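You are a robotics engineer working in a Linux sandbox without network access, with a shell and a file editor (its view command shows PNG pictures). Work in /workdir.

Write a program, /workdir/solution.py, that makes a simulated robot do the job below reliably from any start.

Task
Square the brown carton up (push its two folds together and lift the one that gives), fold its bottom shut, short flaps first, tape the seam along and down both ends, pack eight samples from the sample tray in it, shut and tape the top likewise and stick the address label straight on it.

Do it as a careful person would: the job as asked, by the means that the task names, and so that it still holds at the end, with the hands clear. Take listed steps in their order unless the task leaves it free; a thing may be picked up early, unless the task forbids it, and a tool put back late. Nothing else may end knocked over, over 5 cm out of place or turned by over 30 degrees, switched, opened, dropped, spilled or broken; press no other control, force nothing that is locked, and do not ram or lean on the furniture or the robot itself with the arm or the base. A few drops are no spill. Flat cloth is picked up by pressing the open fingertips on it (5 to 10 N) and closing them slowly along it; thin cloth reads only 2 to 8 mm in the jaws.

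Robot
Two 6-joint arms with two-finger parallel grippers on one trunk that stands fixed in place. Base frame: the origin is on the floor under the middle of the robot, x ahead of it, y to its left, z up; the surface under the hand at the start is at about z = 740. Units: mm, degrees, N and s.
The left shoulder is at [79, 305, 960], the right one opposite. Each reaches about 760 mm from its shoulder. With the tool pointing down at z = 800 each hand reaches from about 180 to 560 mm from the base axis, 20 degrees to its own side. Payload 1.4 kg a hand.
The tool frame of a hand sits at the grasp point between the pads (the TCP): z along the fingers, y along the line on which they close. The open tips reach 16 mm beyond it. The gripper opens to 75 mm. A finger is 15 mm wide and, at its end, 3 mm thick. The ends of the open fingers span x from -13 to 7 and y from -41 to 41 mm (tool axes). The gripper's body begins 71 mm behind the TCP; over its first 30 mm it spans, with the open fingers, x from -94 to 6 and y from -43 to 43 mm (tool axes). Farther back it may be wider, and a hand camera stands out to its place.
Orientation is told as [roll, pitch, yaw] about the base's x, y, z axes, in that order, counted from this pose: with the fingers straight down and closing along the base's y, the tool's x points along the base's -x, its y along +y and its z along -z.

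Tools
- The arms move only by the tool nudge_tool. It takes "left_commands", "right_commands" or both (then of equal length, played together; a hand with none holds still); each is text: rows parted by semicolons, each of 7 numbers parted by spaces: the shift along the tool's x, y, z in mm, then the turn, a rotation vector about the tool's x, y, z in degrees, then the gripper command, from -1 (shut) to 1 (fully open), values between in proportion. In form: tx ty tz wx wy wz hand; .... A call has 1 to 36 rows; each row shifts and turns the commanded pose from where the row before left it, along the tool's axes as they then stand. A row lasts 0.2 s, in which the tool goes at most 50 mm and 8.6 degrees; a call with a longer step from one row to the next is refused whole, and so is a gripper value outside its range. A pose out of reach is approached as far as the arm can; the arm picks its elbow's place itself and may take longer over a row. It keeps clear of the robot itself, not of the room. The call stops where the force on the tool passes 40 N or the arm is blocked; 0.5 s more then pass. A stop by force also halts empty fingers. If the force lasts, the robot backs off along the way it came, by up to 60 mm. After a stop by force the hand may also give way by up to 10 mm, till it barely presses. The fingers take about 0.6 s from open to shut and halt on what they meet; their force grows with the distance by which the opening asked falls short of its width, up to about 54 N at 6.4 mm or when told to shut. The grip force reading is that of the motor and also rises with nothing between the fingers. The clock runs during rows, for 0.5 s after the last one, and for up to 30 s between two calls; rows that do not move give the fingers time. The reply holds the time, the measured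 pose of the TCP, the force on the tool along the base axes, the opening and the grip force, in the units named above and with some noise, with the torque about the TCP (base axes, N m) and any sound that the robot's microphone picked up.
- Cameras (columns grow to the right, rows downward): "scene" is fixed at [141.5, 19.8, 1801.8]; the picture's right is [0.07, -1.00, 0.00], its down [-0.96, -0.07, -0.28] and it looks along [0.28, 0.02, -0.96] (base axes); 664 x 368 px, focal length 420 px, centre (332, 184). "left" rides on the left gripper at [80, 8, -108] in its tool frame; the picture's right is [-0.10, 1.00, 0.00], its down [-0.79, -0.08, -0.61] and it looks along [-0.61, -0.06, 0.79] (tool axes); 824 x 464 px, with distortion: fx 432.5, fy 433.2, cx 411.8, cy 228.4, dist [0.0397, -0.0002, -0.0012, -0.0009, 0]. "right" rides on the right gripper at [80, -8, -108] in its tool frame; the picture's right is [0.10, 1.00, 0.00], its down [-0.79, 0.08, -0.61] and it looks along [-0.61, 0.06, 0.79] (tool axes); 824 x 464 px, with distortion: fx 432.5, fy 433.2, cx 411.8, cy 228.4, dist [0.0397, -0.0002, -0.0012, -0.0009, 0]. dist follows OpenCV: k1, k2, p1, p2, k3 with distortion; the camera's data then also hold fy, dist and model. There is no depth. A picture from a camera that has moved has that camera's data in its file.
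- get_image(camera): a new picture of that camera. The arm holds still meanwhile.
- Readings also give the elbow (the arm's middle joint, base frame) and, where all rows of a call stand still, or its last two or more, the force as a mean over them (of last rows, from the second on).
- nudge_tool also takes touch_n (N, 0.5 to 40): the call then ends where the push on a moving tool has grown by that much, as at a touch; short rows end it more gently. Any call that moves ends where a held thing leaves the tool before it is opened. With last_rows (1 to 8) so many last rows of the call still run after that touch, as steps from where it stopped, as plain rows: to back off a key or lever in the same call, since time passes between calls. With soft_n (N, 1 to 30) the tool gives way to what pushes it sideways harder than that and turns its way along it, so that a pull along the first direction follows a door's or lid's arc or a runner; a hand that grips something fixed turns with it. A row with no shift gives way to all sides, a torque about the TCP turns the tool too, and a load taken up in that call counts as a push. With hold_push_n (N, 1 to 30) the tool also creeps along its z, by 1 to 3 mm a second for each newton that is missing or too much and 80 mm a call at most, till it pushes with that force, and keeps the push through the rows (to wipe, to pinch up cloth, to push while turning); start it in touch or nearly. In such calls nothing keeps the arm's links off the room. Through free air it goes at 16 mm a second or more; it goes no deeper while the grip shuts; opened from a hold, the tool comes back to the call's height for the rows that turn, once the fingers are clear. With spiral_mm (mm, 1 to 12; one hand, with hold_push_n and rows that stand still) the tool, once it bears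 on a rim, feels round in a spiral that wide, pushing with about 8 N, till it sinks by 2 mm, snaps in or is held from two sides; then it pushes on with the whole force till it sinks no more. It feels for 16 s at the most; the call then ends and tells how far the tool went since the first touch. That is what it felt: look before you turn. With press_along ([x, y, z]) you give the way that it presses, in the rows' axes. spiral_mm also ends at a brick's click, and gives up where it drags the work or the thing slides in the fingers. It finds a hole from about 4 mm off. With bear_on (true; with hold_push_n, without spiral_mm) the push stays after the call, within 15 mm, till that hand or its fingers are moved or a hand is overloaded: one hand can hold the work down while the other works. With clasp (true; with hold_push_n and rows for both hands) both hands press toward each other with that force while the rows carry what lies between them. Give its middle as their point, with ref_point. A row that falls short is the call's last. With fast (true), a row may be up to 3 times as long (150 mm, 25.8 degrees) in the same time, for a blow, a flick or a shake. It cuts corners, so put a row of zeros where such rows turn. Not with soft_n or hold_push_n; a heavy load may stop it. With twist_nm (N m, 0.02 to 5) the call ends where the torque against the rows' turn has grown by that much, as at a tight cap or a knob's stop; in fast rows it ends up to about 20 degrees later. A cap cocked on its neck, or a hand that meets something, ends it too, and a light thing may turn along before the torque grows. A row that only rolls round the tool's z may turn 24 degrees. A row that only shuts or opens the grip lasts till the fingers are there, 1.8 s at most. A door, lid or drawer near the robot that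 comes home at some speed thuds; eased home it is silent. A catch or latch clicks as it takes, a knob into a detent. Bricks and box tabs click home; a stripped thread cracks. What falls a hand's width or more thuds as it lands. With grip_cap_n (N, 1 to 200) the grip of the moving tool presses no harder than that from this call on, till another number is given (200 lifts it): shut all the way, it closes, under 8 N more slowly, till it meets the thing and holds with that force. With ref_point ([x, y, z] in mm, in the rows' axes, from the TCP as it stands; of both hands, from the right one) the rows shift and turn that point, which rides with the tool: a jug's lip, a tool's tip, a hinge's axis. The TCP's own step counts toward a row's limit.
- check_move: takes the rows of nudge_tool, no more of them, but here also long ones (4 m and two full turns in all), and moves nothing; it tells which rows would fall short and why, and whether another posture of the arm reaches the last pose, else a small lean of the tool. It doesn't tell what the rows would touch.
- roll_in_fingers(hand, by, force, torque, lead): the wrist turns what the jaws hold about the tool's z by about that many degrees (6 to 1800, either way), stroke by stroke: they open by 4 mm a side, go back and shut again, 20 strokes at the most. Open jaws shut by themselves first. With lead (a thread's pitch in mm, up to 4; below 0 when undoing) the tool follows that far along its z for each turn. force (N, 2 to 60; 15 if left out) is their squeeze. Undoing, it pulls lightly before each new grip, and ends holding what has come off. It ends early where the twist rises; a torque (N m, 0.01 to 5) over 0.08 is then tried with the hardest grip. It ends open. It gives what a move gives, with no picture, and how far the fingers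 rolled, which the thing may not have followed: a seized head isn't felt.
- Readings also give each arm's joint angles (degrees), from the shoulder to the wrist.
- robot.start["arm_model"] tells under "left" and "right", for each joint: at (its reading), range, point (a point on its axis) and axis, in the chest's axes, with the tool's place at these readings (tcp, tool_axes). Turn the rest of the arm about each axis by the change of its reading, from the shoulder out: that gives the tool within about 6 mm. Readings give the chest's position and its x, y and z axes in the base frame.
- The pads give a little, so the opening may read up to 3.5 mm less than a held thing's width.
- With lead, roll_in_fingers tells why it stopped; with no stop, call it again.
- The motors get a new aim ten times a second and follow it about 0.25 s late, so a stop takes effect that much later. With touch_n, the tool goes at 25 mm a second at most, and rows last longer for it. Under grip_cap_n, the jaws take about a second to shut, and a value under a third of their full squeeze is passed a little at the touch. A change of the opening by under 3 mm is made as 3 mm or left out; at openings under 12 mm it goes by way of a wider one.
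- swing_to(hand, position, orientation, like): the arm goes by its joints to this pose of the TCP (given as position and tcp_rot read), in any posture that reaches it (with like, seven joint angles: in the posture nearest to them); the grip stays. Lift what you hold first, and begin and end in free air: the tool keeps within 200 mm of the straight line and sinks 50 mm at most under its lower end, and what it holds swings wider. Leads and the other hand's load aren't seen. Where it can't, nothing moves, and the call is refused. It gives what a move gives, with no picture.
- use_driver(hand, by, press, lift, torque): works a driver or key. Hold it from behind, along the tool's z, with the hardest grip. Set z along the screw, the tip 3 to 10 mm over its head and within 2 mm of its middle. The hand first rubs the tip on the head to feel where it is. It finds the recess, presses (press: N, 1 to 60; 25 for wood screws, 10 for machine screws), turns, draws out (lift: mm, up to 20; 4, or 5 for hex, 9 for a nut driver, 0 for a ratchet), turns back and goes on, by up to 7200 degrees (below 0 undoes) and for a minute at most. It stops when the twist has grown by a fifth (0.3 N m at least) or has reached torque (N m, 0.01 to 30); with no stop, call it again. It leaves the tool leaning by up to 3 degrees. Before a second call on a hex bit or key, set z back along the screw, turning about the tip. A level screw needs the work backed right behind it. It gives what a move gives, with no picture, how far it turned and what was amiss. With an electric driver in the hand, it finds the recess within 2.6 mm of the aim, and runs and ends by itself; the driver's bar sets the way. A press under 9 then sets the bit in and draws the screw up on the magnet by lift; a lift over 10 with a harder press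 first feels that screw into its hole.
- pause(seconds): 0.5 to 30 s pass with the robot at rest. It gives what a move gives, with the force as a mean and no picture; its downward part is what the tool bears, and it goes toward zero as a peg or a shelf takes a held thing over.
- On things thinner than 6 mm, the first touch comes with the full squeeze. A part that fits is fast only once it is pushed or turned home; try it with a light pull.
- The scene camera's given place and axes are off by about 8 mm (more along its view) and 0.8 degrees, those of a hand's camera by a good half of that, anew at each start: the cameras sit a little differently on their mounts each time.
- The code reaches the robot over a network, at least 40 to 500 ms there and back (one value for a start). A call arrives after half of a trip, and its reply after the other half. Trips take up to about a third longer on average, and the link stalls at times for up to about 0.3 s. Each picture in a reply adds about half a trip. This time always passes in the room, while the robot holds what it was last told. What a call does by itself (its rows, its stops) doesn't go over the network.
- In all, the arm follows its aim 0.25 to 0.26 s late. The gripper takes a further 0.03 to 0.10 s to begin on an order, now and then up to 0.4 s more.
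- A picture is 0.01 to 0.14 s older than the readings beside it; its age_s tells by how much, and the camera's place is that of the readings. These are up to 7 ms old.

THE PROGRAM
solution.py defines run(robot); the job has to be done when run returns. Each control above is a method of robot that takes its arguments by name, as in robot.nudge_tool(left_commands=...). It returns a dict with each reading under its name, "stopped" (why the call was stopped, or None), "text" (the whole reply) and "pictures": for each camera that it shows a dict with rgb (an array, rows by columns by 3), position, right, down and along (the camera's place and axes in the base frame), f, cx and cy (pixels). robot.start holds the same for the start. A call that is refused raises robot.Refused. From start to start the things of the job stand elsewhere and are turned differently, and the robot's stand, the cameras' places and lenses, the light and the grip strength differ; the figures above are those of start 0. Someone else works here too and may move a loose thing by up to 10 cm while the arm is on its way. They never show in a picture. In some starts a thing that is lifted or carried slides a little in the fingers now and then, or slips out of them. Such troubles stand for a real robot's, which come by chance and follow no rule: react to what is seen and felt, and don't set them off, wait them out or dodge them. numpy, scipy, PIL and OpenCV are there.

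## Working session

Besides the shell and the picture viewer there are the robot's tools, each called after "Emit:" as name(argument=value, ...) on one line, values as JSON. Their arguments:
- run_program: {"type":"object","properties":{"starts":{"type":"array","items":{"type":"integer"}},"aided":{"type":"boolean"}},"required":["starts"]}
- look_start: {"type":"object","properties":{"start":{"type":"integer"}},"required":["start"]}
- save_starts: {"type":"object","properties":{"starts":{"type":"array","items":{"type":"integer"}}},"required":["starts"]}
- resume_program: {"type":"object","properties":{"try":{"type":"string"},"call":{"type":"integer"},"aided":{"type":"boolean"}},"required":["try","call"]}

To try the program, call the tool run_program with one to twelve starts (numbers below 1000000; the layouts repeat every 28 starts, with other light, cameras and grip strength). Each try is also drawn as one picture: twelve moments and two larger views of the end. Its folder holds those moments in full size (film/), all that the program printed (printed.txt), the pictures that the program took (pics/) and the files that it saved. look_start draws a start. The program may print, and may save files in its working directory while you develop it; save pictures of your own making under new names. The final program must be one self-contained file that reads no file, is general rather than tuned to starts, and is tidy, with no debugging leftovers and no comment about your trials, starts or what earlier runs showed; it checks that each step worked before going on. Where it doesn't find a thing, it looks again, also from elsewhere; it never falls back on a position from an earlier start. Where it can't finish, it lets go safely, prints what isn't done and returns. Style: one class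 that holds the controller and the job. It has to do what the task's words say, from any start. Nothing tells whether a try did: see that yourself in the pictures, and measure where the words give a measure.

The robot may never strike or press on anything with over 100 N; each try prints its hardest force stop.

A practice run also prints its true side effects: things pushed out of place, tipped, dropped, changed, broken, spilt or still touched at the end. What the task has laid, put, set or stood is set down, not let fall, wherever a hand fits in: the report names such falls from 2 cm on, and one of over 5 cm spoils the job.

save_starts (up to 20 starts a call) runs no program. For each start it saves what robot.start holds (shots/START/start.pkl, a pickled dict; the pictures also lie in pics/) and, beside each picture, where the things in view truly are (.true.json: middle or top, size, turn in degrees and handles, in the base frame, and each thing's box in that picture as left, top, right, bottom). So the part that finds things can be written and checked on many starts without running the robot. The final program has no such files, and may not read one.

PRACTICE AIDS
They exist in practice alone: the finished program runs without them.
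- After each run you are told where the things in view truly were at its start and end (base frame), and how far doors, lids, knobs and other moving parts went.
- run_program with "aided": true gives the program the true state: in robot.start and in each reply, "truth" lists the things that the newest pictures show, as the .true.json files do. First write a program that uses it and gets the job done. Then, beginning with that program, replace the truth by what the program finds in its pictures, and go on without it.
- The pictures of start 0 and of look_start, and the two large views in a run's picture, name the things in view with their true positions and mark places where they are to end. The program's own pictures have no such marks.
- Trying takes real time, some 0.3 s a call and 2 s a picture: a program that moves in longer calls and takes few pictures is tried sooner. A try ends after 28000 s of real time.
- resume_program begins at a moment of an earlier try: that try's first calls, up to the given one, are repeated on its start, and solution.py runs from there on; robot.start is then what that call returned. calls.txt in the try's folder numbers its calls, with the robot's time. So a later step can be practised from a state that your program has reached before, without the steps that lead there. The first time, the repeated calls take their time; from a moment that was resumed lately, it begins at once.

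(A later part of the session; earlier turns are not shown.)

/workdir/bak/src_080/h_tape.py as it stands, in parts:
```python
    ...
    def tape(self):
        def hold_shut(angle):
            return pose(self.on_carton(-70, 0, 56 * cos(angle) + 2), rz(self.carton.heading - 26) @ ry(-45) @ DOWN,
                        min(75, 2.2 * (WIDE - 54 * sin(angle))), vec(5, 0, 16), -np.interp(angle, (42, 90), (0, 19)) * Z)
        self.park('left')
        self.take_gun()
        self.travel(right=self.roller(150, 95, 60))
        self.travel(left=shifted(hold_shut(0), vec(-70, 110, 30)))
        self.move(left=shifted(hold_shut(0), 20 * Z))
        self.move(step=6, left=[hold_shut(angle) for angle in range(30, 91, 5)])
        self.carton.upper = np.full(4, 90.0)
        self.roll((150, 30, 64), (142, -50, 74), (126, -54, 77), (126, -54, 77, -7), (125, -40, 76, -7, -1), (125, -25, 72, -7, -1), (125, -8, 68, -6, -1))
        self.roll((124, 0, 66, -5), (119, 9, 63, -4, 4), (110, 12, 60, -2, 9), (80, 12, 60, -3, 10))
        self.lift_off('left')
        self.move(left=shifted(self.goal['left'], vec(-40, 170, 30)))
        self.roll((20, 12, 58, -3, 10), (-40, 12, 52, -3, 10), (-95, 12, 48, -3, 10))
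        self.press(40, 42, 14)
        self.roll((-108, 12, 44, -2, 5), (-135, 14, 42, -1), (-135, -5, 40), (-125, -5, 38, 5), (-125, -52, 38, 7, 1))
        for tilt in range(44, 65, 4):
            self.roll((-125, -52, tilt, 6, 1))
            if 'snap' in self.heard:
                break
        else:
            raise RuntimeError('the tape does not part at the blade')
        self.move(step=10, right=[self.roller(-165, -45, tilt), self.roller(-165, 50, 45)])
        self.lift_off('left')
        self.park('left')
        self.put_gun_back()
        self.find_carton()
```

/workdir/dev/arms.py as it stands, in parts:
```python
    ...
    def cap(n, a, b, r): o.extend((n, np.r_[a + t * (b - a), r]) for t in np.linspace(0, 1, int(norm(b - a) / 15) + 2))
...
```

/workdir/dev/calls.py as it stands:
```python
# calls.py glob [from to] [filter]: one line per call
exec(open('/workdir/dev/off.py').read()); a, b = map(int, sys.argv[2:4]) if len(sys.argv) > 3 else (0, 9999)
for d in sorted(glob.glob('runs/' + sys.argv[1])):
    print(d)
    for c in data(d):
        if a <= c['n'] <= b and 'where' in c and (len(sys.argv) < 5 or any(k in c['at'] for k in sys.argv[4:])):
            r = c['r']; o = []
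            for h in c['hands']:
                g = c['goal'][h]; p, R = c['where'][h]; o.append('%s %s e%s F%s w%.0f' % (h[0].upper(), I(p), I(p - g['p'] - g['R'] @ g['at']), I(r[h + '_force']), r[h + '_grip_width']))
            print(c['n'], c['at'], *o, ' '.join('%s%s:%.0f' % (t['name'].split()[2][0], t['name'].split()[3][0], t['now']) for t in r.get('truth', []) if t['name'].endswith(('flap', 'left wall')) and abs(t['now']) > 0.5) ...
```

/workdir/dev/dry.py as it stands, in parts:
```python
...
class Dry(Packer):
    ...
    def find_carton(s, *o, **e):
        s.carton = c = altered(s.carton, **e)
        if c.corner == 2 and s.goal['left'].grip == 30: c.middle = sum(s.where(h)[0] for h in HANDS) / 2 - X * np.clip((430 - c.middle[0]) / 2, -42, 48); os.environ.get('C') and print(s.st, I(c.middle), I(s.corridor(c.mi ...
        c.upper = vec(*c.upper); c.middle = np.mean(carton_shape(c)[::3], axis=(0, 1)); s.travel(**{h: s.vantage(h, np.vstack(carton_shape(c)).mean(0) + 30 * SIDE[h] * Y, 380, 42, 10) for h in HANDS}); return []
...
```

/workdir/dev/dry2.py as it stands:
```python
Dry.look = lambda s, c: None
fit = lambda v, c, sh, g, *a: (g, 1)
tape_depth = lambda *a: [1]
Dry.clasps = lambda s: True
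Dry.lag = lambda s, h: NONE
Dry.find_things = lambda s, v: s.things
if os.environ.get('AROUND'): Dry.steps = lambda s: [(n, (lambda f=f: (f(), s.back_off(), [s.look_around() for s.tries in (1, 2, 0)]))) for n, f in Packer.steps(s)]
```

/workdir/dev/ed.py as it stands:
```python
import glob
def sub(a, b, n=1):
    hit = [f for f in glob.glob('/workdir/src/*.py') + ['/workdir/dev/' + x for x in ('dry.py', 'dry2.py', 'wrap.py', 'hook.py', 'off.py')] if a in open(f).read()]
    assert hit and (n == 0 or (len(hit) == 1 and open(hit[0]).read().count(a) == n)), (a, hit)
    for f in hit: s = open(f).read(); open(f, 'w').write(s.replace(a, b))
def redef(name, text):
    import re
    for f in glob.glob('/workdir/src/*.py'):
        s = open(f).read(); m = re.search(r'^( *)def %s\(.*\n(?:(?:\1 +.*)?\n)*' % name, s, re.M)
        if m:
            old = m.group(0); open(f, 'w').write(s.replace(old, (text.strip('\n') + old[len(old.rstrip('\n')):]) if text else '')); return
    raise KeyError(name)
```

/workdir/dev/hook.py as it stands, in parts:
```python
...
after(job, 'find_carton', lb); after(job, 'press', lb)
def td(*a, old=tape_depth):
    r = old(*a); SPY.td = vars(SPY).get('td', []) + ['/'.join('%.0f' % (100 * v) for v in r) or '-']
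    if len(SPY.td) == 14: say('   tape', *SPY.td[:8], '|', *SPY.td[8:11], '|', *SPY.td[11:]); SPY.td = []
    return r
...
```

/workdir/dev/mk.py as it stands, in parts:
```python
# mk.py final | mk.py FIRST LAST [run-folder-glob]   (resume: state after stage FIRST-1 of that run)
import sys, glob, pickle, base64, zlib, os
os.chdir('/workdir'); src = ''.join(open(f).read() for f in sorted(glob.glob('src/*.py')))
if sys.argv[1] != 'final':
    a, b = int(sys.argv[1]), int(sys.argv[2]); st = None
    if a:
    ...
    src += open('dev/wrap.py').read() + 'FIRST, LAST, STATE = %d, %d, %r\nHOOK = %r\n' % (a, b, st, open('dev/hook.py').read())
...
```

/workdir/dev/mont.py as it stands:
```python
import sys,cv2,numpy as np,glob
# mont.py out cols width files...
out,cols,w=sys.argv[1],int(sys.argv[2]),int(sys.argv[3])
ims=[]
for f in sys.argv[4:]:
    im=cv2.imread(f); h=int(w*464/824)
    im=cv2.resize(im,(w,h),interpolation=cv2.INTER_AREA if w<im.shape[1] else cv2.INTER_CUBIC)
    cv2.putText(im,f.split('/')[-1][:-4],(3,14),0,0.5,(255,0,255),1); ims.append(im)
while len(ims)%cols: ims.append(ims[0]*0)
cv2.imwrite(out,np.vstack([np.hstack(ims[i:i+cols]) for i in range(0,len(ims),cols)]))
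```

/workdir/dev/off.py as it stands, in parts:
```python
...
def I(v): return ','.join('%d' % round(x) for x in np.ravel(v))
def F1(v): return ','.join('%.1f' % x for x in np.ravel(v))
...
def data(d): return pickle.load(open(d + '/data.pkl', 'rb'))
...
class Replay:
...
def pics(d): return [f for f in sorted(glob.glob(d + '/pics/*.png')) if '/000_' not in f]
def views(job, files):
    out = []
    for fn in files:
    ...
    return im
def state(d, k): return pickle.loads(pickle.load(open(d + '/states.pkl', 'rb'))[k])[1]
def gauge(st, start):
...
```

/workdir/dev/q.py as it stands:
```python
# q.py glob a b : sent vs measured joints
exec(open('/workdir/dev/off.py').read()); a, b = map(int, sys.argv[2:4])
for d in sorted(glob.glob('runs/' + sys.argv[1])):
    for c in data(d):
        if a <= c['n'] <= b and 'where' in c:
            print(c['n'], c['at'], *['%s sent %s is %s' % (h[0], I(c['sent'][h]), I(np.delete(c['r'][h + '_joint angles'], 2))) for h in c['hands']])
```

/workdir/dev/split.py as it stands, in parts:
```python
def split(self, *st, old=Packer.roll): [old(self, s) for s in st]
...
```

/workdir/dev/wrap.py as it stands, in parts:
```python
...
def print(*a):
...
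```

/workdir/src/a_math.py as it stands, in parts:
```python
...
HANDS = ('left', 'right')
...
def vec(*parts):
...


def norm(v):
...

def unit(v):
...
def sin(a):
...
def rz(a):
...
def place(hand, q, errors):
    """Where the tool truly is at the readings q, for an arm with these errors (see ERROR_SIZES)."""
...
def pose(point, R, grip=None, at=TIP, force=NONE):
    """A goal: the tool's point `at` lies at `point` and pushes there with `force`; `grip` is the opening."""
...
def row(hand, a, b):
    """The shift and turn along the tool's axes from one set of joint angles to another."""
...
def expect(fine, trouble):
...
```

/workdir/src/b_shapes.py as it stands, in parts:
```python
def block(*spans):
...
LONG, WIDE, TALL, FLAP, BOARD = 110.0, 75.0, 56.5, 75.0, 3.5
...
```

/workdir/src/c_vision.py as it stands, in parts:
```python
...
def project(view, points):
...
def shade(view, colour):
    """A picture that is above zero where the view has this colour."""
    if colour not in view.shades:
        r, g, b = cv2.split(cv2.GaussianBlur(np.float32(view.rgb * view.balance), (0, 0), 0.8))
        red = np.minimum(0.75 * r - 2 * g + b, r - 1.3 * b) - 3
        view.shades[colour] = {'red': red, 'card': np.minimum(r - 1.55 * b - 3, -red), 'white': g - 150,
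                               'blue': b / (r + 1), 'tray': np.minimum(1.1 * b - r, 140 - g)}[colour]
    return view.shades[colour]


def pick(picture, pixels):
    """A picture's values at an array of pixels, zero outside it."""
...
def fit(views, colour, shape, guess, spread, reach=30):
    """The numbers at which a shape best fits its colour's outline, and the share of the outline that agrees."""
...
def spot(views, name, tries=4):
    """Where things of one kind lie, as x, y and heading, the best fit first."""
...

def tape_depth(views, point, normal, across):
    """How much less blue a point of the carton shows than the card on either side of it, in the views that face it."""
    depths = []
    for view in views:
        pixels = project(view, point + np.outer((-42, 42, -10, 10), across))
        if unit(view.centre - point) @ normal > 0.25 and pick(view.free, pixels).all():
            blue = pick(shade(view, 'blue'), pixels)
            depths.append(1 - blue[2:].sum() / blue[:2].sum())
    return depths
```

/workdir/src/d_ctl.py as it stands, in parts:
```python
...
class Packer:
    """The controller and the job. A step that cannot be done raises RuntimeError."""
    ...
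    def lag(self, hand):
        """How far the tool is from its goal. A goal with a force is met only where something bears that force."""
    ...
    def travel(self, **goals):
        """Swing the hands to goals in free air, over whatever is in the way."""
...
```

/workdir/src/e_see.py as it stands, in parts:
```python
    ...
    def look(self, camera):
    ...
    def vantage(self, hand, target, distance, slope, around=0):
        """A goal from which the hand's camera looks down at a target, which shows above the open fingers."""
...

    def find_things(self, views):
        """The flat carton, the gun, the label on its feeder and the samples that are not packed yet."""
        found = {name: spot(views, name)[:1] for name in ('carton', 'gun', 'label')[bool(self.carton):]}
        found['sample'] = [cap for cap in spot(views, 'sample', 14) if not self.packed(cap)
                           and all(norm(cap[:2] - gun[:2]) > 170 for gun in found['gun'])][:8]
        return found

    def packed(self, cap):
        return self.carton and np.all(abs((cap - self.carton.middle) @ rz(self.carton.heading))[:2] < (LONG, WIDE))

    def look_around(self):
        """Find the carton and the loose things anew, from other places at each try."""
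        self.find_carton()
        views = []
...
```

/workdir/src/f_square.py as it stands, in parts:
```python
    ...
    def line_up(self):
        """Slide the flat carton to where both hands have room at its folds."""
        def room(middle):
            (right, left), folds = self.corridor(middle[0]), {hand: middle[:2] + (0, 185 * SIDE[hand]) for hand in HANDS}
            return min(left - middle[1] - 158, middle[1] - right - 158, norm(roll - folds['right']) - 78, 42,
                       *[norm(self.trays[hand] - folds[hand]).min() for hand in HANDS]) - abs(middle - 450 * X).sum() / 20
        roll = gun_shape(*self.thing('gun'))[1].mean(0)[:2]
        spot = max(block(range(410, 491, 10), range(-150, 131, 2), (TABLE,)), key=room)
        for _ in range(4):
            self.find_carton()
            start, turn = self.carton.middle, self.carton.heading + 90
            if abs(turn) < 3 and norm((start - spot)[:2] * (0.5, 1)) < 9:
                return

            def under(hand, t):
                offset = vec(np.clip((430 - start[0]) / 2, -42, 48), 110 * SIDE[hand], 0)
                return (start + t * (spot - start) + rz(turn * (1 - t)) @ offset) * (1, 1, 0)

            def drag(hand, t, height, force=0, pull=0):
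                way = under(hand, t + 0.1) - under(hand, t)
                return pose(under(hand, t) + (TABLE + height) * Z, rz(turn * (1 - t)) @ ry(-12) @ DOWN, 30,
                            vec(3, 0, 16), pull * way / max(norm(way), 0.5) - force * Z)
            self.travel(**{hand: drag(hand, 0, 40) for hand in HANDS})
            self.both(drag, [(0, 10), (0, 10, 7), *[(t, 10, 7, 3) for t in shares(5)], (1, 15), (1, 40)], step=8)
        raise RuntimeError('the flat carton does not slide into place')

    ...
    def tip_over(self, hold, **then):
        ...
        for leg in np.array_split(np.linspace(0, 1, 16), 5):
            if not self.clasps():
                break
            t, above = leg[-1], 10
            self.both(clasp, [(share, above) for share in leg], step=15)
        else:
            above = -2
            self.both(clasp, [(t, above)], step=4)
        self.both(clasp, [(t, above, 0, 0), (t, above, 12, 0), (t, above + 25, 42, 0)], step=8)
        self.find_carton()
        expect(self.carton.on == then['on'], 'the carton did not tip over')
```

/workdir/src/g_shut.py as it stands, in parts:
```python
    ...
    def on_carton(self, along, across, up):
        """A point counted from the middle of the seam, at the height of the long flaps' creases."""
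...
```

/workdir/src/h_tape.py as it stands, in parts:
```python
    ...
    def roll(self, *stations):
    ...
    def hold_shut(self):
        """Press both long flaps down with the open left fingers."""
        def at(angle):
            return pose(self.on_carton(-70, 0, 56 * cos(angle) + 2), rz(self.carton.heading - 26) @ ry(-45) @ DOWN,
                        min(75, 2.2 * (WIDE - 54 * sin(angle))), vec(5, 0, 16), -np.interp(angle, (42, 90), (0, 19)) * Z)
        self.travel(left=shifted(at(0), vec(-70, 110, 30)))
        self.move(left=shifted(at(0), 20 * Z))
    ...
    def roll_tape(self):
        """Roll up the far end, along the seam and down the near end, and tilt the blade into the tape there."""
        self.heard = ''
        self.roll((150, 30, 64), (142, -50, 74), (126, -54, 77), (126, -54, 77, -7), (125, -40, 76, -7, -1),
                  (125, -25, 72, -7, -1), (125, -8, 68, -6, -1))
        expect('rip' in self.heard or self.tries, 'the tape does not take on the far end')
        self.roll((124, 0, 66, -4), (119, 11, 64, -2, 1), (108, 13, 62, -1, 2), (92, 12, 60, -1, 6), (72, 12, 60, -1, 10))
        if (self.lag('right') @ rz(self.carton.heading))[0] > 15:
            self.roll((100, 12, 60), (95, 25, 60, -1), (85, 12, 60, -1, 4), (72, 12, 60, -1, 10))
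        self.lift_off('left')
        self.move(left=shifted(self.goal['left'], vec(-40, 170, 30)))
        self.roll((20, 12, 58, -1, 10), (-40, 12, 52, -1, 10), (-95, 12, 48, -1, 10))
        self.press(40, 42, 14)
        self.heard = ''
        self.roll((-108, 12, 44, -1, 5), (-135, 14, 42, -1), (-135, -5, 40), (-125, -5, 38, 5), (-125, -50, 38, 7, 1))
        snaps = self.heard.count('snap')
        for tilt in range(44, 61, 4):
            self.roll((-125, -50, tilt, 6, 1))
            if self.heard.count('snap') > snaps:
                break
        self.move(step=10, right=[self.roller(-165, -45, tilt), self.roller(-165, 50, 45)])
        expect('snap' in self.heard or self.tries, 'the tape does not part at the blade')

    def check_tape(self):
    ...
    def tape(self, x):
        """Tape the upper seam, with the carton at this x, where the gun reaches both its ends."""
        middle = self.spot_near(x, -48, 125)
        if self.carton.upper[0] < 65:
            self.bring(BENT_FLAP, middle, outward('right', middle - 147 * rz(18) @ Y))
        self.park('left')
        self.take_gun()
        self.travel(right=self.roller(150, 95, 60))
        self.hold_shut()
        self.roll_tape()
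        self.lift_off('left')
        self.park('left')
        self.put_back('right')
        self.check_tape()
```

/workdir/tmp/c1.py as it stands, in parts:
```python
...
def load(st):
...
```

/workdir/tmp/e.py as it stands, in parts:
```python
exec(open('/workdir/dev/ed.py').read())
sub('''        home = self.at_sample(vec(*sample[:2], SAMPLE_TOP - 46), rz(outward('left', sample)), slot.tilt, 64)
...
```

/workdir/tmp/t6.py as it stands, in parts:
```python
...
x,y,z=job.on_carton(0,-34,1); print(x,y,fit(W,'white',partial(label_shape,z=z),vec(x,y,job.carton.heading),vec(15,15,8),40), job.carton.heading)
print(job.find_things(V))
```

View /workdir/tmp/a.png

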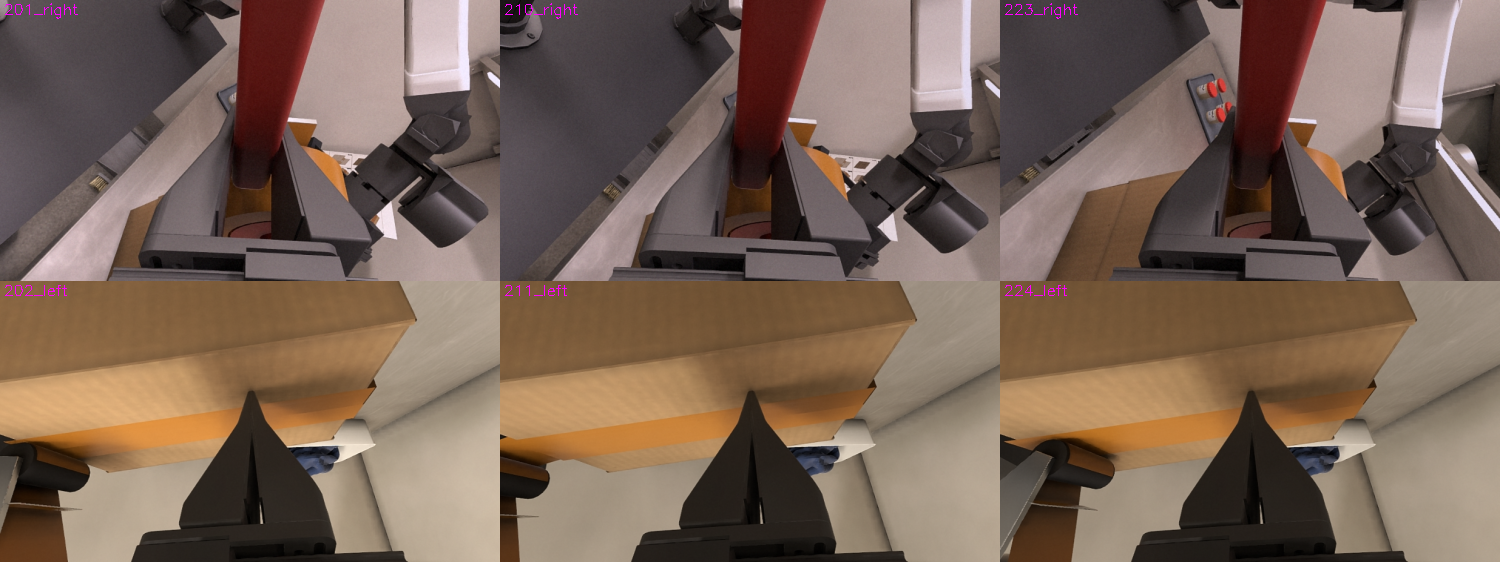

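```bash
cd /workdir && cp dev/hook0.py dev/hook.py && cat > dev/pic.py <<'E'
# pic.py glob where [from to] [cam]: paths of the pictures taken by calls whose 'at' contains where
exec(open('/workdir/dev/off.py').read()); a, b = map(int, sys.argv[3:5]) if len(sys.argv) > 4 else (0, 9999)
for d in sorted(glob.glob('runs/' + sys.argv[1])):
    G = [c for c in data(d) if c['call'] == 'get_image']
    print(*[f for c, f in zip(G, pics(d)) if sys.argv[2] in c['at'] and a <= c['n'] <= b and (len(sys.argv) < 6 or c['cam'] in sys.argv[5:])])
E
grep -H "   tape" runs/083*/log.txt | sed 's/runs.083_start//; s/.log.txt:.*| \(.*|.*\)/ \1/'; f=$(python3 dev/pic.py '083_start[345][17]' check_tape); echo $f; python3 dev/mont.py tmp/a.png 4 400 $f
```

```text
28 65 62 61 | 34 16 13
31 -3 4 -2 | 18 15 12
31 1 -1 1 | 18 18 19
35 -2/10 -0/-0 -1/-0 | 14 7 3
35 -2/20 -0/0 -1/1 | 10 9 12
36 -1/12 0/1 0/1 | 13 11 7
36 -1/22 -1/1 -1/3 | 11 13 13
38 0/8 0/-1 0/0 | 23 1 -1
41 -1 -2 0 | 22 19 23
47 61 61 60 | 29 27 31
47 -1 -2 -0 | 24 22 23
51 1 1 -0 | 28 7 1
51 57 -2 -2 | 2 6 10
runs/083_start31/pics/274_left.png runs/083_start31/pics/594_left.png runs/083_start41/pics/279_left.png runs/083_start47/pics/216_left.png runs/083_start47/pics/537_left.png runs/083_start51/pics/274_left.png runs/083_start51/pics/672_left.png
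```

View /workdir/tmp/a.png

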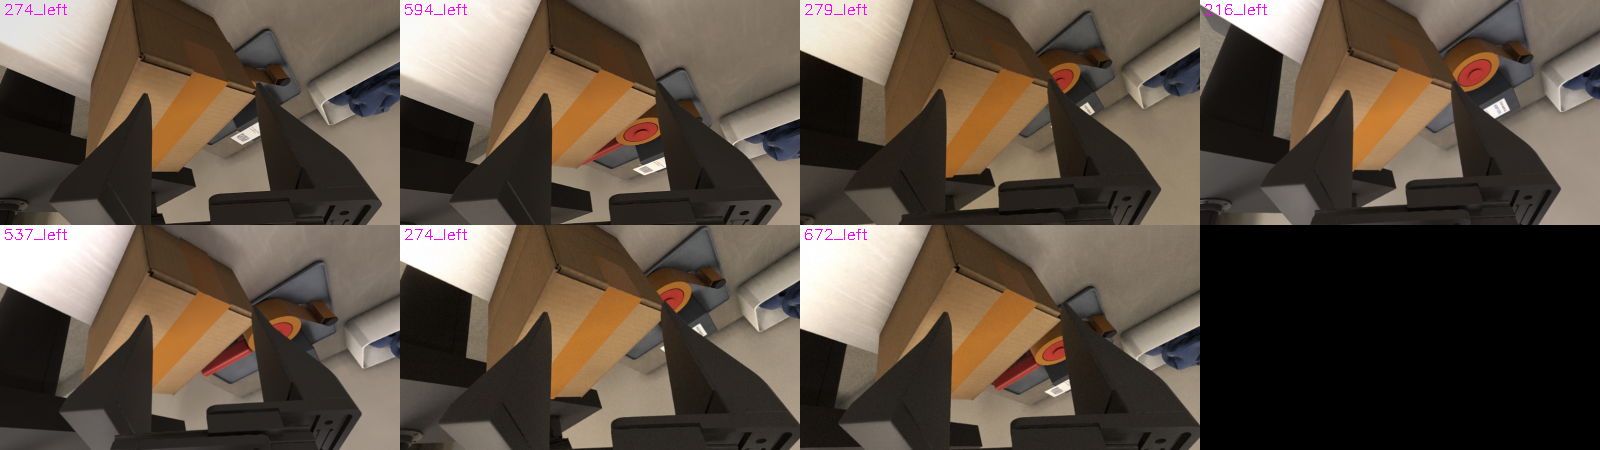

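```bash
cd /workdir && cat >> dev/off.py <<'E'
def job_at(d, k):
    j = Packer.__new__(Packer); vars(j).update(state(d, k)); j.robot = Replay(d); return j
def views_at(j, d, test):
    D = data(d); G = [c for c in D if c['call'] == 'get_image']; out = []
    for c, f in zip(G, pics(d)):
        if test(c):
            m = [x for x in D if x['n'] < c['n'] and 'where' in x][-1]; j.reply, j.sent = m['r'], m['sent']; out += views(j, [f])
    return out
def ncall(d, k): return pickle.loads(pickle.load(open(d + '/states.pkl', 'rb'))[k])[0]
E
cat > dev/walls.py <<'E'
# walls.py glob: rectified far | near walls and top after each taping
exec(open('/workdir/dev/off.py').read()); ims = []
for d in sorted(glob.glob('runs/' + sys.argv[1])):
    S = pickle.load(open(d + '/states.pkl', 'rb')); ks = [int(l.split()[1]) for l in open(d + '/log.txt') if l.startswith('== ') and l.split()[2] == 'tape']
    for k in ks:
        if k not in S: continue
        j = job_at(d, k); n = ncall(d, k); V = views_at(j, d, lambda c: n - 5 < c['n'] <= n); row = []
        for end in (1, -1):
            P = np.array([[j.on_carton(end * 113.5, a, u) for a in range(-75, 76)] for u in range(5, -95, -1)]); nrm = end * rz(j.carton.heading) @ X
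            v = max(V, key=lambda v: unit(v.centre - P[40, 75]) @ nrm); px = np.float32(project(v, P))
            im = cv2.remap(v.rgb, px, None, cv2.INTER_LINEAR) * v.balance; row.append(np.clip(im * 170 / np.median(im[..., 0]), 0, 255))
            if end == 1 and len(sys.argv) > 2:
                for ch in (2, 1): b = cv2.blur(im[..., ch], (5, 5)) / cv2.blur(im[..., 0], (5, 5)); row.append(np.clip(128 + 400 * (b / np.median(b) - 1), 0, 255)[..., None] * [1, 1, 1])
        im = np.uint8(np.hstack(row)); cv2.putText(im, d.split('start')[1] + '/%d' % k, (2, 96), 0, 0.4, (255, 255, 255)); ims.append(im)
n = 2 if len(sys.argv) > 2 else 4
while len(ims) % n: ims.append(ims[0] * 0)
cv2.imwrite('tmp/a.png', np.vstack([np.hstack(ims[i:i + n]) for i in range(0, len(ims), n)])[..., ::-1])
E
python3 dev/walls.py '083*' 1
```

```text
/workdir/dev/walls.py:13: RuntimeWarning: divide by zero encountered in divide
  for ch in (2, 1): b = cv2.blur(im[..., ch], (5, 5)) / cv2.blur(im[..., 0], (5, 5)); row.append(np.clip(128 + 400 * (b / np.median(b) - 1), 0, 255)[..., None] * [1, 1, 1])
```

View /workdir/tmp/a.png

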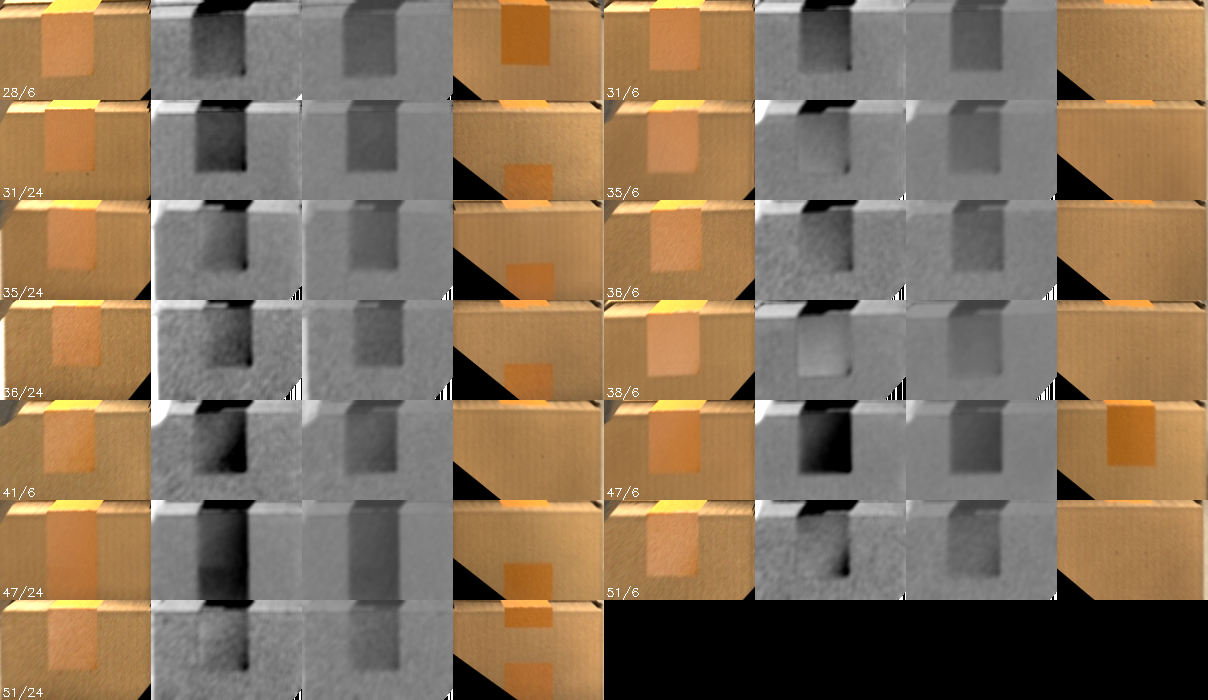

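```bash
cd /workdir && python3 - <<'E'
exec(open('/workdir/dev/ed.py').read())
sub("'blue': b / (r + 1)", "'green': g / (r + 1)")
redef('tape_depth', '''
def tape_depth(views, point, normal, across):
    """How much less green a point of the carton shows than the card on either side, in the view that faces it best."""
    patch = block(range(-8, 9, 2), range(-4, 5, 2)) @ [across, np.cross(normal, across)]
    for view in sorted(views, key=lambda view: unit(point - view.centre) @ normal):
        pixels = project(view, point + np.outer((-44, 44, -8, 8), across)[:, None] + patch)
        if unit(view.centre - point) @ normal > 0.2 and pick(view.free, pixels).all():
            green = pick(shade(view, 'green'), pixels)
            return 1 - green[2:].sum() / green[:2].sum()
    return np.nan
''')
redef('check_tape', '''
    def tape_gaps(self):
        """How many stretches of the seam and of the two ends show no tape."""
        views, M = self.find_carton(), rz(self.carton.heading)
        self.travel(left=self.vantage('left', self.on_carton(LONG, 0, -30), 250, 50, 90))
        views.append(self.look('left'))
        spots = [(self.on_carton(along, 0, BOARD), Z) for along in np.linspace(-96, 96, 8)]
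        spots += [(self.on_carton(end * (LONG + BOARD), 0, -down), end * M[:, 0]) for end in (-1, 1) for down in (9, 27, 46)]
        return sum(tape_depth(views, *spot, M[:, 1]) < 0.02 for spot in spots)
''')
sub("""        self.check_tape()
""", """        expect(not self.tape_gaps(), 'the tape has a gap')
        expect(min(self.carton.upper[::2]) > 80, 'the tape does not hold the flaps')
""")
sub("['/'.join('%.0f' % (100 * v) for v in r) or '-']", "['%.0f' % (1000 * r)]")
E
cp dev/hook.py dev/hook0.py; python3 - <<'E'
exec(open('/workdir/dev/off.py').read())
for d in sorted(glob.glob('runs/083*')):
    S = pickle.load(open(d + '/states.pkl', 'rb'))
    for k in (6, 24):
        if k not in S: continue
        j = job_at(d, k); n = ncall(d, k); V = views_at(j, d, lambda c: n - 5 < c['n'] <= n); M = rz(j.carton.heading)
        spots = [(j.on_carton(along, 0, BOARD), Z) for along in np.linspace(-96, 96, 8)] + [(j.on_carton(end * (LONG + BOARD), 0, -down), end * M[:, 0]) for end in (-1, 1) for down in (9, 27, 46)]
        print(d[-2:], k, *['%.0f' % (1000 * tape_depth(V, *s, M[:, 1])) for s in spots])
E
for s in 31:366:369 47:324:327 28:285:288 28:306:313 51:337:344; do IFS=: read a b c <<< $s; python3 dev/calls.py 083_start$a $b $c | cut -c1-150 | sed 's/ [a-z][a-z]:[0-9-]*//g'; done
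```

```text
28 6 nan 188 170 175 185 189 187 173 220 209 208 131 107 93
31 6 184 188 145 168 180 190 172 156 -7 -5 -6 127 101 93
31 24 163 149 175 189 199 201 199 140 2 -1 -0 132 106 119
35 6 149 nan 138 160 138 129 140 164 -6 0 -0 105 82 69
35 24 121 nan 167 134 138 157 178 194 -4 -0 -0 105 88 95
36 6 204 192 170 157 155 168 189 203 -2 -2 2 101 77 75
36 24 181 169 149 156 173 187 182 212 -0 -1 -2 96 91 97
38 6 200 195 174 161 156 179 196 206 -4 1 1 106 62 51
41 6 195 196 148 162 168 199 200 194 -4 -0 -2 nan 100 118
47 6 195 nan 161 150 158 171 38 86 215 206 206 137 135 137
47 24 187 162 158 176 183 192 23 75 -1 -4 -3 132 122 127
51 6 187 187 186 223 189 189 191 195 1 1 2 110 76 71
51 24 140 143 170 186 210 187 177 164 213 10 -4 85 76 81
runs/083_start31
367 take:643 L 466,512,747 e1,0,2 F0,0,1 w64 
368 take:644 L 465,512,746 e0,0,1 F0,0,0 w0 
369 back_off:667 L 465,512,746 e0,0,1 F0,-1,1 w8 R 267,-146,987 e-1,0,2 F1,1,0 w75 
runs/083_start47
325 take:643 L 546,361,746 e0,2,1 F0,0,1 w65 
326 take:644 L 546,361,746 e0,2,1 F0,0,0 w0 
327 back_off:667 L 547,362,747 e1,3,2 F0,-1,0 w8 R 271,-146,984 e-1,-1,-1 F-1,-1,0 w75 
runs/083_start28
286 take:643 L 577,404,746 e2,-1,1 F0,0,1 w64 
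287 take:644 L 577,405,745 e2,1,0 F0,-1,0 w0 
288 back_off:667 L 578,405,745 e2,1,0 F0,0,0 w8 R 266,-159,986 e-1,-1,1 F0,0,-1 w75 
runs/083_start28
306 look_around:764 L 551,373,937 e-1,1,-2 F4,0,1 w75 R 547,-311,935 e-3,1,0 F-3,0,0 w75 
309 take:640 L 553,347,842 e-1,-1,-3 F3,0,0 w64  
311 take:643 L 555,347,747 e3,0,2 F0,0,0 w64  
312 take:644 L 554,347,745 e2,0,0 F0,0,0 w44  
313 take:646 L 552,348,814 e0,0,-26 F-1,0,0 w24  stopped in row 6 (left hand): the held thing left the tool; the commanded pose i
runs/083_start51
340 take:640 L 536,437,844 e-3,-2,-1 F-2,-1,0 w64 
342 take:643 L 534,437,745 e-2,-1,0 F-1,0,1 w64 
343 take:644 L 535,437,744 e-1,-1,-1 F1,-1,1 w44 
344 take:646 L 537,438,838 e1,0,-2 F0,-2,-1 w33 stopped in row 7 (left hand): the held thing left the tool; the commanded pose i
```

```bash
cd /workdir && python3 - <<'E'
exec(open('/workdir/dev/ed.py').read())
redef('tape_depth', '''
def tape_depth(views, point, normal, across):
    """How much less green a point of the carton shows than the card on either side, in the clearest view of it."""
    patch, depths = block(range(-8, 9, 2), range(-4, 5, 2)) @ [across, np.cross(normal, across)], []
    for view in views:
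        pixels = project(view, point + np.outer((-44, 44, -8, 8), across)[:, None] + patch)
        if view.camera in HANDS and unit(view.centre - point) @ normal > 0.2 and pick(view.free, pixels).all():
            green = pick(shade(view, 'green'), pixels)
            depths.append(1 - green[2:].sum() / green[:2].sum())
    return max(depths, default=np.nan)
''')
sub("(-135, 14, 42, -1), (-135, -5, 40), (-125, -5, 38, 5), (-125, -50, 38, 7, 1))", "(-135, 14, 42, -1), (-135, -15, 40), (-123, -15, 38),\n                  (-123, -16, 38, 4), (-125, -52, 38, 7, 1))")
sub("self.roll((-125, -50, tilt, 6, 1))", "self.roll((-125, -52, tilt, 6, 1))")
exec(open('/workdir/dev/off.py').read())
for s, a, b, P in ((28, 312, 320, (572, 345)), (51, 343, 352, (535, 439))):
    for c in data('runs/083_start%d' % s):
        if a <= c['n'] <= b and 'where' in c:
            T = sorted([t for t in c['r'].get('truth', []) if t['name'] == 'sample'], key=lambda t: norm(vec(*t['centre'][:2]) - P))
            print(s, c['n'], c['r']['time'], T and (I(T[0]['centre']), T[0].get('tilt')), [l for l in c['r']['text'].split('\n') if l.startswith('heard')])
E
for s in 28 31 35 36 47 51; do echo S$s; grep "jars" runs/083_start$s/log.txt | awk '{print NF, $0}' | sort -s -n -k1,1 | tail -1; done; grep -A12 "== 24" runs/083_start35/log.txt | grep -v jars | cut -c1-130 | head -8; grep -A9 "== 25" runs/083_start35/log.txt | cut -c1-100;  grep -h "label " runs/083_start{31,36,47,51}/log.txt | grep -v gun | cut -c1-100
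```

```text
28 312 798.5 ('555,349,768', 0) []
28 313 800.6 ('554,349,768', 0) []
28 314 802.1 ('554,349,768', 0) []
28 315 806.3 ('554,349,768', 0) []
28 316 807.2 ('554,349,768', 0) []
28 317 810.8 ('554,349,768', 0) []
28 318 811.7 ('554,349,768', 0) []
28 319 814.6 ('554,349,768', 0) []
51 343 852.7 ('536,438,768', 1) []
51 344 854.8 ('537,440,768', 0) []
51 345 856.5 ('537,440,768', 0) []
51 346 860.2 ('537,440,768', 0) []
51 347 861.0 ('537,440,768', 0) []
51 348 863.7 ('537,440,768', 0) []
51 349 864.5 ('537,440,768', 0) []
51 350 867.1 ('537,440,768', 0) []
S28
9    jars -76,33,770 -77,-31,770 -45,1,770 77,-30,770 81,32,770 45,1,770 0,-33,767 -2,33,767
S31
7    jars -78,-30,770 -44,0,770 81,-34,770 79,31,770 48,-2,770 1,31,767
S35
9    jars -76,32,770 -76,-32,770 -42,2,770 77,-30,770 77,33,770 43,4,770 -6,-32,767 -4,32,767
S36
9    jars -77,33,770 -76,-29,770 -43,4,770 79,-28,770 76,34,770 44,-1,770 -2,-32,767 -3,33,767
S47
7    jars -78,-29,770 -45,3,770 77,-28,770 77,34,770 44,4,770 1,32,767
S51
9    jars -75,32,770 -75,-32,770 -41,2,770 76,-31,770 74,33,770 43,-1,770 -2,-34,767 -5,33,767
== 24 tape #462 t1396
#472 carton 413,-38,798 hd 16.9 cor 90.0 41,84,44,84 ok 0.90/3 | T ('392,40,798', 17.0) ft:42 lt:86 bt:39 lw:90 rt:87 fb:90 bb:90
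#482 carton 413,-38,798 hd 17.0 cor 90.0 42,83,44,83 ok 0.88/3 | T ('391,39,798', 17.0) ft:42 lt:87 bt:40 lw:90 rt:87 fb:90 bb:90
#492 carton 413,-38,798 hd 17.1 cor 90.0 42,83,44,83 ok 0.89/3 | T ('391,39,798', 17.0) ft:42 lt:87 bt:40 lw:90 rt:87 fb:90 bb:90
#502 carton 413,-39,798 hd 17.1 cor 90.0 42,83,44,83 ok 0.87/3 | T ('390,39,798', 17.0) ft:42 lt:87 bt:40 lw:90 rt:87 fb:90 bb:90
!! Mishap: the carton does not slide into place tape/bring
#511 carton 412,-38,798 hd 16.9 cor 90.0 42,84,44,83 ok 0.93/3 | T ('390,39,798', 17.0) ft:42 lt:87 bt:40 lw:90 rt:87 fb:90 bb:90
#533 carton 414,-40,798 hd 16.9 cor 90.0 42,84,44,83 ok 0.89/3 | T ('392,38,798', 17.0) ft:42 lt:87 bt:40 lw:90 rt:87 fb:90 bb:90
== 25 label #572 t1674
   label 5,-31,67 yaw 0.0 6 [854.0, 874.0]
   label 4,-31,58 yaw 0.0 0 [854.0, 855.0]
   label 4,-31,58 yaw 0.0 0 [854.0, 855.0]
#593 label fit 424,-71,17 -1.5,-5.0,-3.0 0.35
!! Mishap: the label is not straight on the carton label/expect
#602 carton 414,-39,798 hd 16.5 cor 90.0 92,90,93,90 ok 0.84/3 | T ('392,37,797', 17.0) lt:90 ft:90 
   label 4,-31,58 yaw 0.0 0 [854.0, 855.0]
!! Mishap: I find no label label/take_label/thing/expect
#623 carton 414,-39,798 hd 16.7 cor 90.0 92,90,94,90 ok 0.80/3 | T ('392,37,797', 17.0) lt:90 ft:90 
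== 25 label #558 t1480
   label 2,-31,66 yaw 0.0 1 [854.0, 872.0]
   label 1,-30,58 yaw 0.0 0 [854.0, 855.0]
   label 1,-30,58 yaw 0.0 0 [854.0, 855.0]
#579 label fit 426,-43,20 -2.4,0.3,-0.4 0.62
== 25 label #555 t1452
   label 3,-30,65 yaw 0.0 0 [854.0, 870.0]
   label 2,-30,58 yaw 0.0 0 [854.0, 855.0]
   label 2,-30,58 yaw 0.0 0 [854.0, 855.0]
#576 label fit 425,-77,16 -1.2,1.8,0.2 0.66
== 25 label #502 t1242
   label 3,-29,66 yaw -1.0 1 [854.0, 871.0]
   label 2,-29,58 yaw -1.0 0 [854.0, 856.0]
   label 2,-29,58 yaw -1.0 0 [854.0, 856.0]
#523 label fit 427,-50,20 0.8,5.3,-0.8 0.60
== 25 label #634 t1590
   label 3,-29,66 yaw 1.0 0 [854.0, 871.0]
   label 2,-30,59 yaw 1.0 0 [854.0, 857.0]
   label 2,-30,58 yaw 1.0 0 [854.0, 857.0]
#655 label fit 452,-70,18 -2.3,2.8,0.5 0.73
```

```bash
cd /workdir && grep '^!!' runs/083_start28/log.txt | tail -3 | awk '{print $NF}'; python3 dev/calls.py 083_start28 519 523 | cut -c1-120;  python3 dev/calls.py 083_start28 571 575 | cut -c1-150; python3 dev/q.py 083_start28 574 574; grep "^#5[0-9]* carton" runs/083_start28/log.txt | tail -3 | cut -c1-130; python3 dev/calls.py 083_start51 557 569 | cut -c1-100;  python3 - <<'E'
exec(open('/workdir/dev/ed.py').read())
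sub("""'card': np.minimum(r - 1.55 * b - 3, -red), 'white': g - 150,
                               'green': g / (r + 1), 'tray': np.minimum(1.1 * b - r, 140 - g)}[colour]""", """'card': np.minimum(r - 1.55 * b - 3, -red), 'green': g / (r + 1),
                               'white': np.minimum(g - 150, b - 0.75 * r),
                               'tray': np.minimum(1.1 * b - r, 140 - g)}[colour]""")
exec(open('/workdir/dev/off.py').read())
for s, n in ((31, 579), (35, 593), (36, 576), (47, 523), (51, 655)):
    d = 'runs/083_start%d' % s; j = job_at(d, 24); V = views_at(j, d, lambda c: n - 3 < c['n'] <= n); x, y, z = j.on_carton(0, -34, 1); g = vec(x, y, j.carton.heading)
    r = fit(V, 'white', partial(label_shape, z=z), g, vec(15, 15, 8), 40); print(s, F1(r[0] - g), '%.2f' % r[1])
E
```

```text
tape/hold_shut/move/play
tape/hold_shut/move/play
attempt
runs/083_start28
519 tape:1113 R 484,4,1139 e-1,-3,7 F0,-1,-2 w22 bt:40 ft:42 rt:86 lt:86 fb:90 lw:90 rb:90 bb:90 
520 hold_shut:1069 L 285,55,949 e1,-3,3 F0,-2,1 w74 ft:42 lt:86 lw:90 bt:40 rt:86 fb:90 bb:90 rb:90 
521 hold_shut:1070 L 351,-55,937 e0,-3,4 F-2,2,-1 w74 lt:86 bt:40 ft:42 lw:90 rt:86 bb:90 fb:90 rb:90 
522 hold_shut:1071 L 344,-52,852 e-6,0,-5 F-2,2,23 w46 lt:90 lw:90 ft:90 bt:90 rt:90 fb:90 bb:90 rb:90 
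523 roll:1054 R 538,7,796 e1,1,-54 F3,1,-5 w22 lt:90 lw:90 ft:90 bt:90 rt:90 fb:90 bb:90 rb:90  rip 
runs/083_start28
571 tape:1113 R 483,4,1136 e-3,-2,3 F1,-1,-2 w22 rt:90 bt:90 ft:90 lw:90 bb:90 
572 hold_shut:1069 L 283,57,947 e0,-2,1 F1,-1,1 w75 ft:90 lw:90 bt:90 rt:90 bb:90 
573 hold_shut:1070 L 349,-50,934 e0,0,1 F-1,3,-1 w75 ft:90 bt:90 lw:90 rt:90 bb:90 
574 hold_shut:1071 L 335,-44,864 e-14,7,7 F-4,3,13 w46 lw:90 ft:90 bt:90 rt:90 bb:90 stopped in row 17 (left hand): the force on the tool passed its l
575 back_off:667 L 336,-41,859 e1,0,0 F-5,5,13 w54 R 486,5,1123 e1,-1,-10 F-3,0,-6 w22 lw:90 ft:90 bt:90 rt:90 bb:90 
574 hold_shut:1071 l sent 63,25,109,23,121,43 is 63,22,108,20,126,43
#512 carton 417,-29,798 hd 18.4 cor 90.0 42,86,44,84 ok 0.88/3 | T ('393,46,798', 18.0) ft:42 lt:86 bt:40 lw:90 rt:86 fb:90 bb:90
#552 carton 415,-29,798 hd 18.0 cor 90.0 89,90,91,90 ok 0.91/3 | T ('393,46,797', 18.0) lt:90 ft:90 bt:90 lw:90 rt:90 fb:90 bb:90
#589 carton 417,-30,798 hd 18.8 cor 90.0 89,90,93,90 ok 0.92/3 | T ('393,44,797', 19.0) lt:90 ft:90 lw:90 bt:90 rt:90 fb:90 bb:90
runs/083_start51
557 lift_off:632 L 347,-64,884 e-3,0,-3 F0,0,-2 w48 lt:90 ft:90 bt:90 lw:90 rt:90 fb:90 bb:90 rb:90 
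558 roll_tape:1084 L 311,103,916 e0,-2,0 F1,-2,1 w48 ft:90 lt:90 bt:90 rt:90 lw:90 fb:90 rb:90 bb:90
559 roll:1054 R 328,-75,870 e0,0,0 F1,2,7 w22 ft:90 lt:90 lw:90 bt:90 rt:90 fb:90 rb:90 bb:90  rip, 
560 press:1061 L 442,4,889 e-3,1,-2 F-2,2,0 w0 ft:90 rt:90 bt:90 lt:90 fb:90 rb:90 bb:90 lw:90 
561 press:1062 L 439,10,856 e-4,2,-2 F-2,2,22 w0 ft:90 rt:90 bt:90 lt:90 fb:90 rb:90 bb:90 lw:90 
562 roll:1054 R 284,-61,795 e-15,23,-13 F-13,-4,11 w22 ft:90 rt:90 bt:90 lt:90 fb:90 rb:90 bb:90 lw:
563 roll:1054 R 284,-57,803 e-15,27,-5 F-15,-7,17 w22 ft:90 rt:90 bt:90 lt:90 fb:90 rb:90 bb:90 lw:9
564 roll:1054 R 282,-53,809 e-17,31,1 F-17,-7,15 w22 ft:90 rt:90 bt:90 lt:90 fb:90 rb:90 bb:90 lw:90
565 roll:1054 R 310,-48,861 e11,36,53 F-15,-8,19 w22 ft:90 rt:90 bt:90 lt:90 fb:90 rb:90 bb:90 lw:90
566 roll:1054 R 276,-50,818 e-23,34,9 F-12,-3,18 w22 ft:90 rt:90 bt:90 lt:90 fb:90 rb:90 bb:90 lw:90
567 roll:1054 R 275,-49,822 e-24,35,14 F-13,-6,22 w22 ft:90 rt:90 bt:90 lt:90 fb:90 rb:90 bb:90 lw:9
568 roll_tape:1094 R 255,-95,906 e-5,1,-2 F-1,0,-4 w22 ft:90 rt:90 bt:90 lt:90 fb:90 rb:90 bb:90 lw:
569 back_off:667 L 447,8,857 e4,0,-1 F1,-1,0 w8 R 256,-95,906 e-5,1,-2 F0,0,-4 w22 ft:90 rt:90 bt:90
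31 -2.2,0.0,-0.7 0.73
35 0.9,1.4,-0.2 0.98
36 -0.1,1.4,0.4 0.82
47 -0.9,1.9,-1.0 0.74
51 -1.4,2.0,0.3 1.00
```

```bash
cd /workdir && python3 - <<'E'
exec(open('/workdir/dev/ed.py').read())
sub("(t, above, 12, 0), (t, above + 25, 42, 0)]", "(t, above + 2, 8, 0), (t, above + 35, 42, 0)]")
sub("""        self.roll((-108, 12, 44, -1, 5), (-135, 14, 42, -1), (-135, -15, 40), (-123, -15, 38),
                  (-123, -16, 38, 4), (-125, -52, 38, 7, 1))
""", """        self.roll((-106, 12, 45, -1, 7), (-110, 12, 44, -1))
        for down in (15, 21, 28):
            self.roll((-135, 14, 42, -1), (-135, -down, 40), (-123, -down, 38), (-123, -down - 1, 38, 4),
                      (-124, -36, 38, 6, 1))
            if self.lag('right')[2] < 20:
                break
        self.roll((-125, -52, 38, 7, 1))
""")
sub("""        def at(angle):
            return pose(self.on_carton(-70, 0, 56""", """        force = 19 if self.carton.upper[0] < 65 else 11

        def at(angle):
            return pose(self.on_carton(-70, 0, 56""")
sub("""min(75, 2.2 * (WIDE - 54 * sin(angle))), vec(5, 0, 16), -np.interp(angle, (42, 90), (0, 19)) * Z)""", """min(75, 2.2 * (WIDE - 54 * sin(angle))), vec(5, 0, 16),
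                        -np.interp(angle, (42, 90), (0, force)) * Z)""")
sub("""        expect(not self.tape_gaps(), 'the tape has a gap')
        expect(min(self.carton.upper[::2]) > 80, 'the tape does not hold the flaps')
""", """        gaps = self.tape_gaps()
        expect(min(self.carton.upper[::2]) > 80, 'the tape does not hold the flaps')
        if gaps:
            expect(self.tries > 1, 'the tape has a gap')
            print('Not done: the tape still has a gap.')
""")
sub("""        for _ in range(4):
            if norm((middle - self.carton.middle)[:2]) < within and abs(heading - self.carton.heading) < within / 3:""", """        for slack in within * vec(1, 1.4, 1.8, 2.5):
            if norm((middle - self.carton.middle)[:2]) < slack and abs(heading - self.carton.heading) < slack / 3:""")
redef('find_things', '''
    def find_things(self, views):
        """The flat carton, the gun, the label on its feeder and the samples that are not packed yet."""
        found = {'carton': [] if self.carton else spot(views, 'carton')[:1]}
        for name in ('gun', 'label'):
            found[name] = [place for place in spot(views, name) if self.by_tray('right', place)][:1]
        found['sample'] = [cap for cap in spot(views, 'sample', 14) if self.by_tray('left', cap) and not self.packed(cap)
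                           and all(norm(cap[:2] - gun[:2]) > 170 for gun in found['gun'])][:8]
        return found

    def by_tray(self, hand, place):
        return not self.trays or norm(self.trays[hand] - place[:2]).min() < 160
''')
E
python3 dev/mk.py 0 30 && timeout 280 python3 dev/smoke.py 056_start22 2>&1 | tail -3 | cut -c1-200;  timeout 280 python3 dev/dry.py 1 25 5 2>&1 | grep -i "tip_over\|Error\|Trace\|roll\|tape" | cut -c1-160 | head -12
```

```text
!! Mishap: the carton does not show as it should look_around
!! FAIL #118 RuntimeError('a step failed time and again') [('attempt', 1249)] attempt

Traceback (most recent call last):
  File "<string>", line 1140, in tape
  File "<string>", line 1125, in tape_gaps
TypeError: '<' not supported between instances of 'list' and 'float'
```

```bash
cd /workdir && grep -n "tape_depth" dev/dry.py | cut -c1-200; sed -i 's/\(tape_depth[^l]*lambda[^:]*\): *\[[^]]*\]/\1: 1/' dev/dry.py; grep -c "tape_depth" dev/dry.py;  python3 dev/mk.py 0 30; (python3 dev/dry.py 1 25 5 > tmp/dry.txt 2>&1 &)
```

```text
0
```

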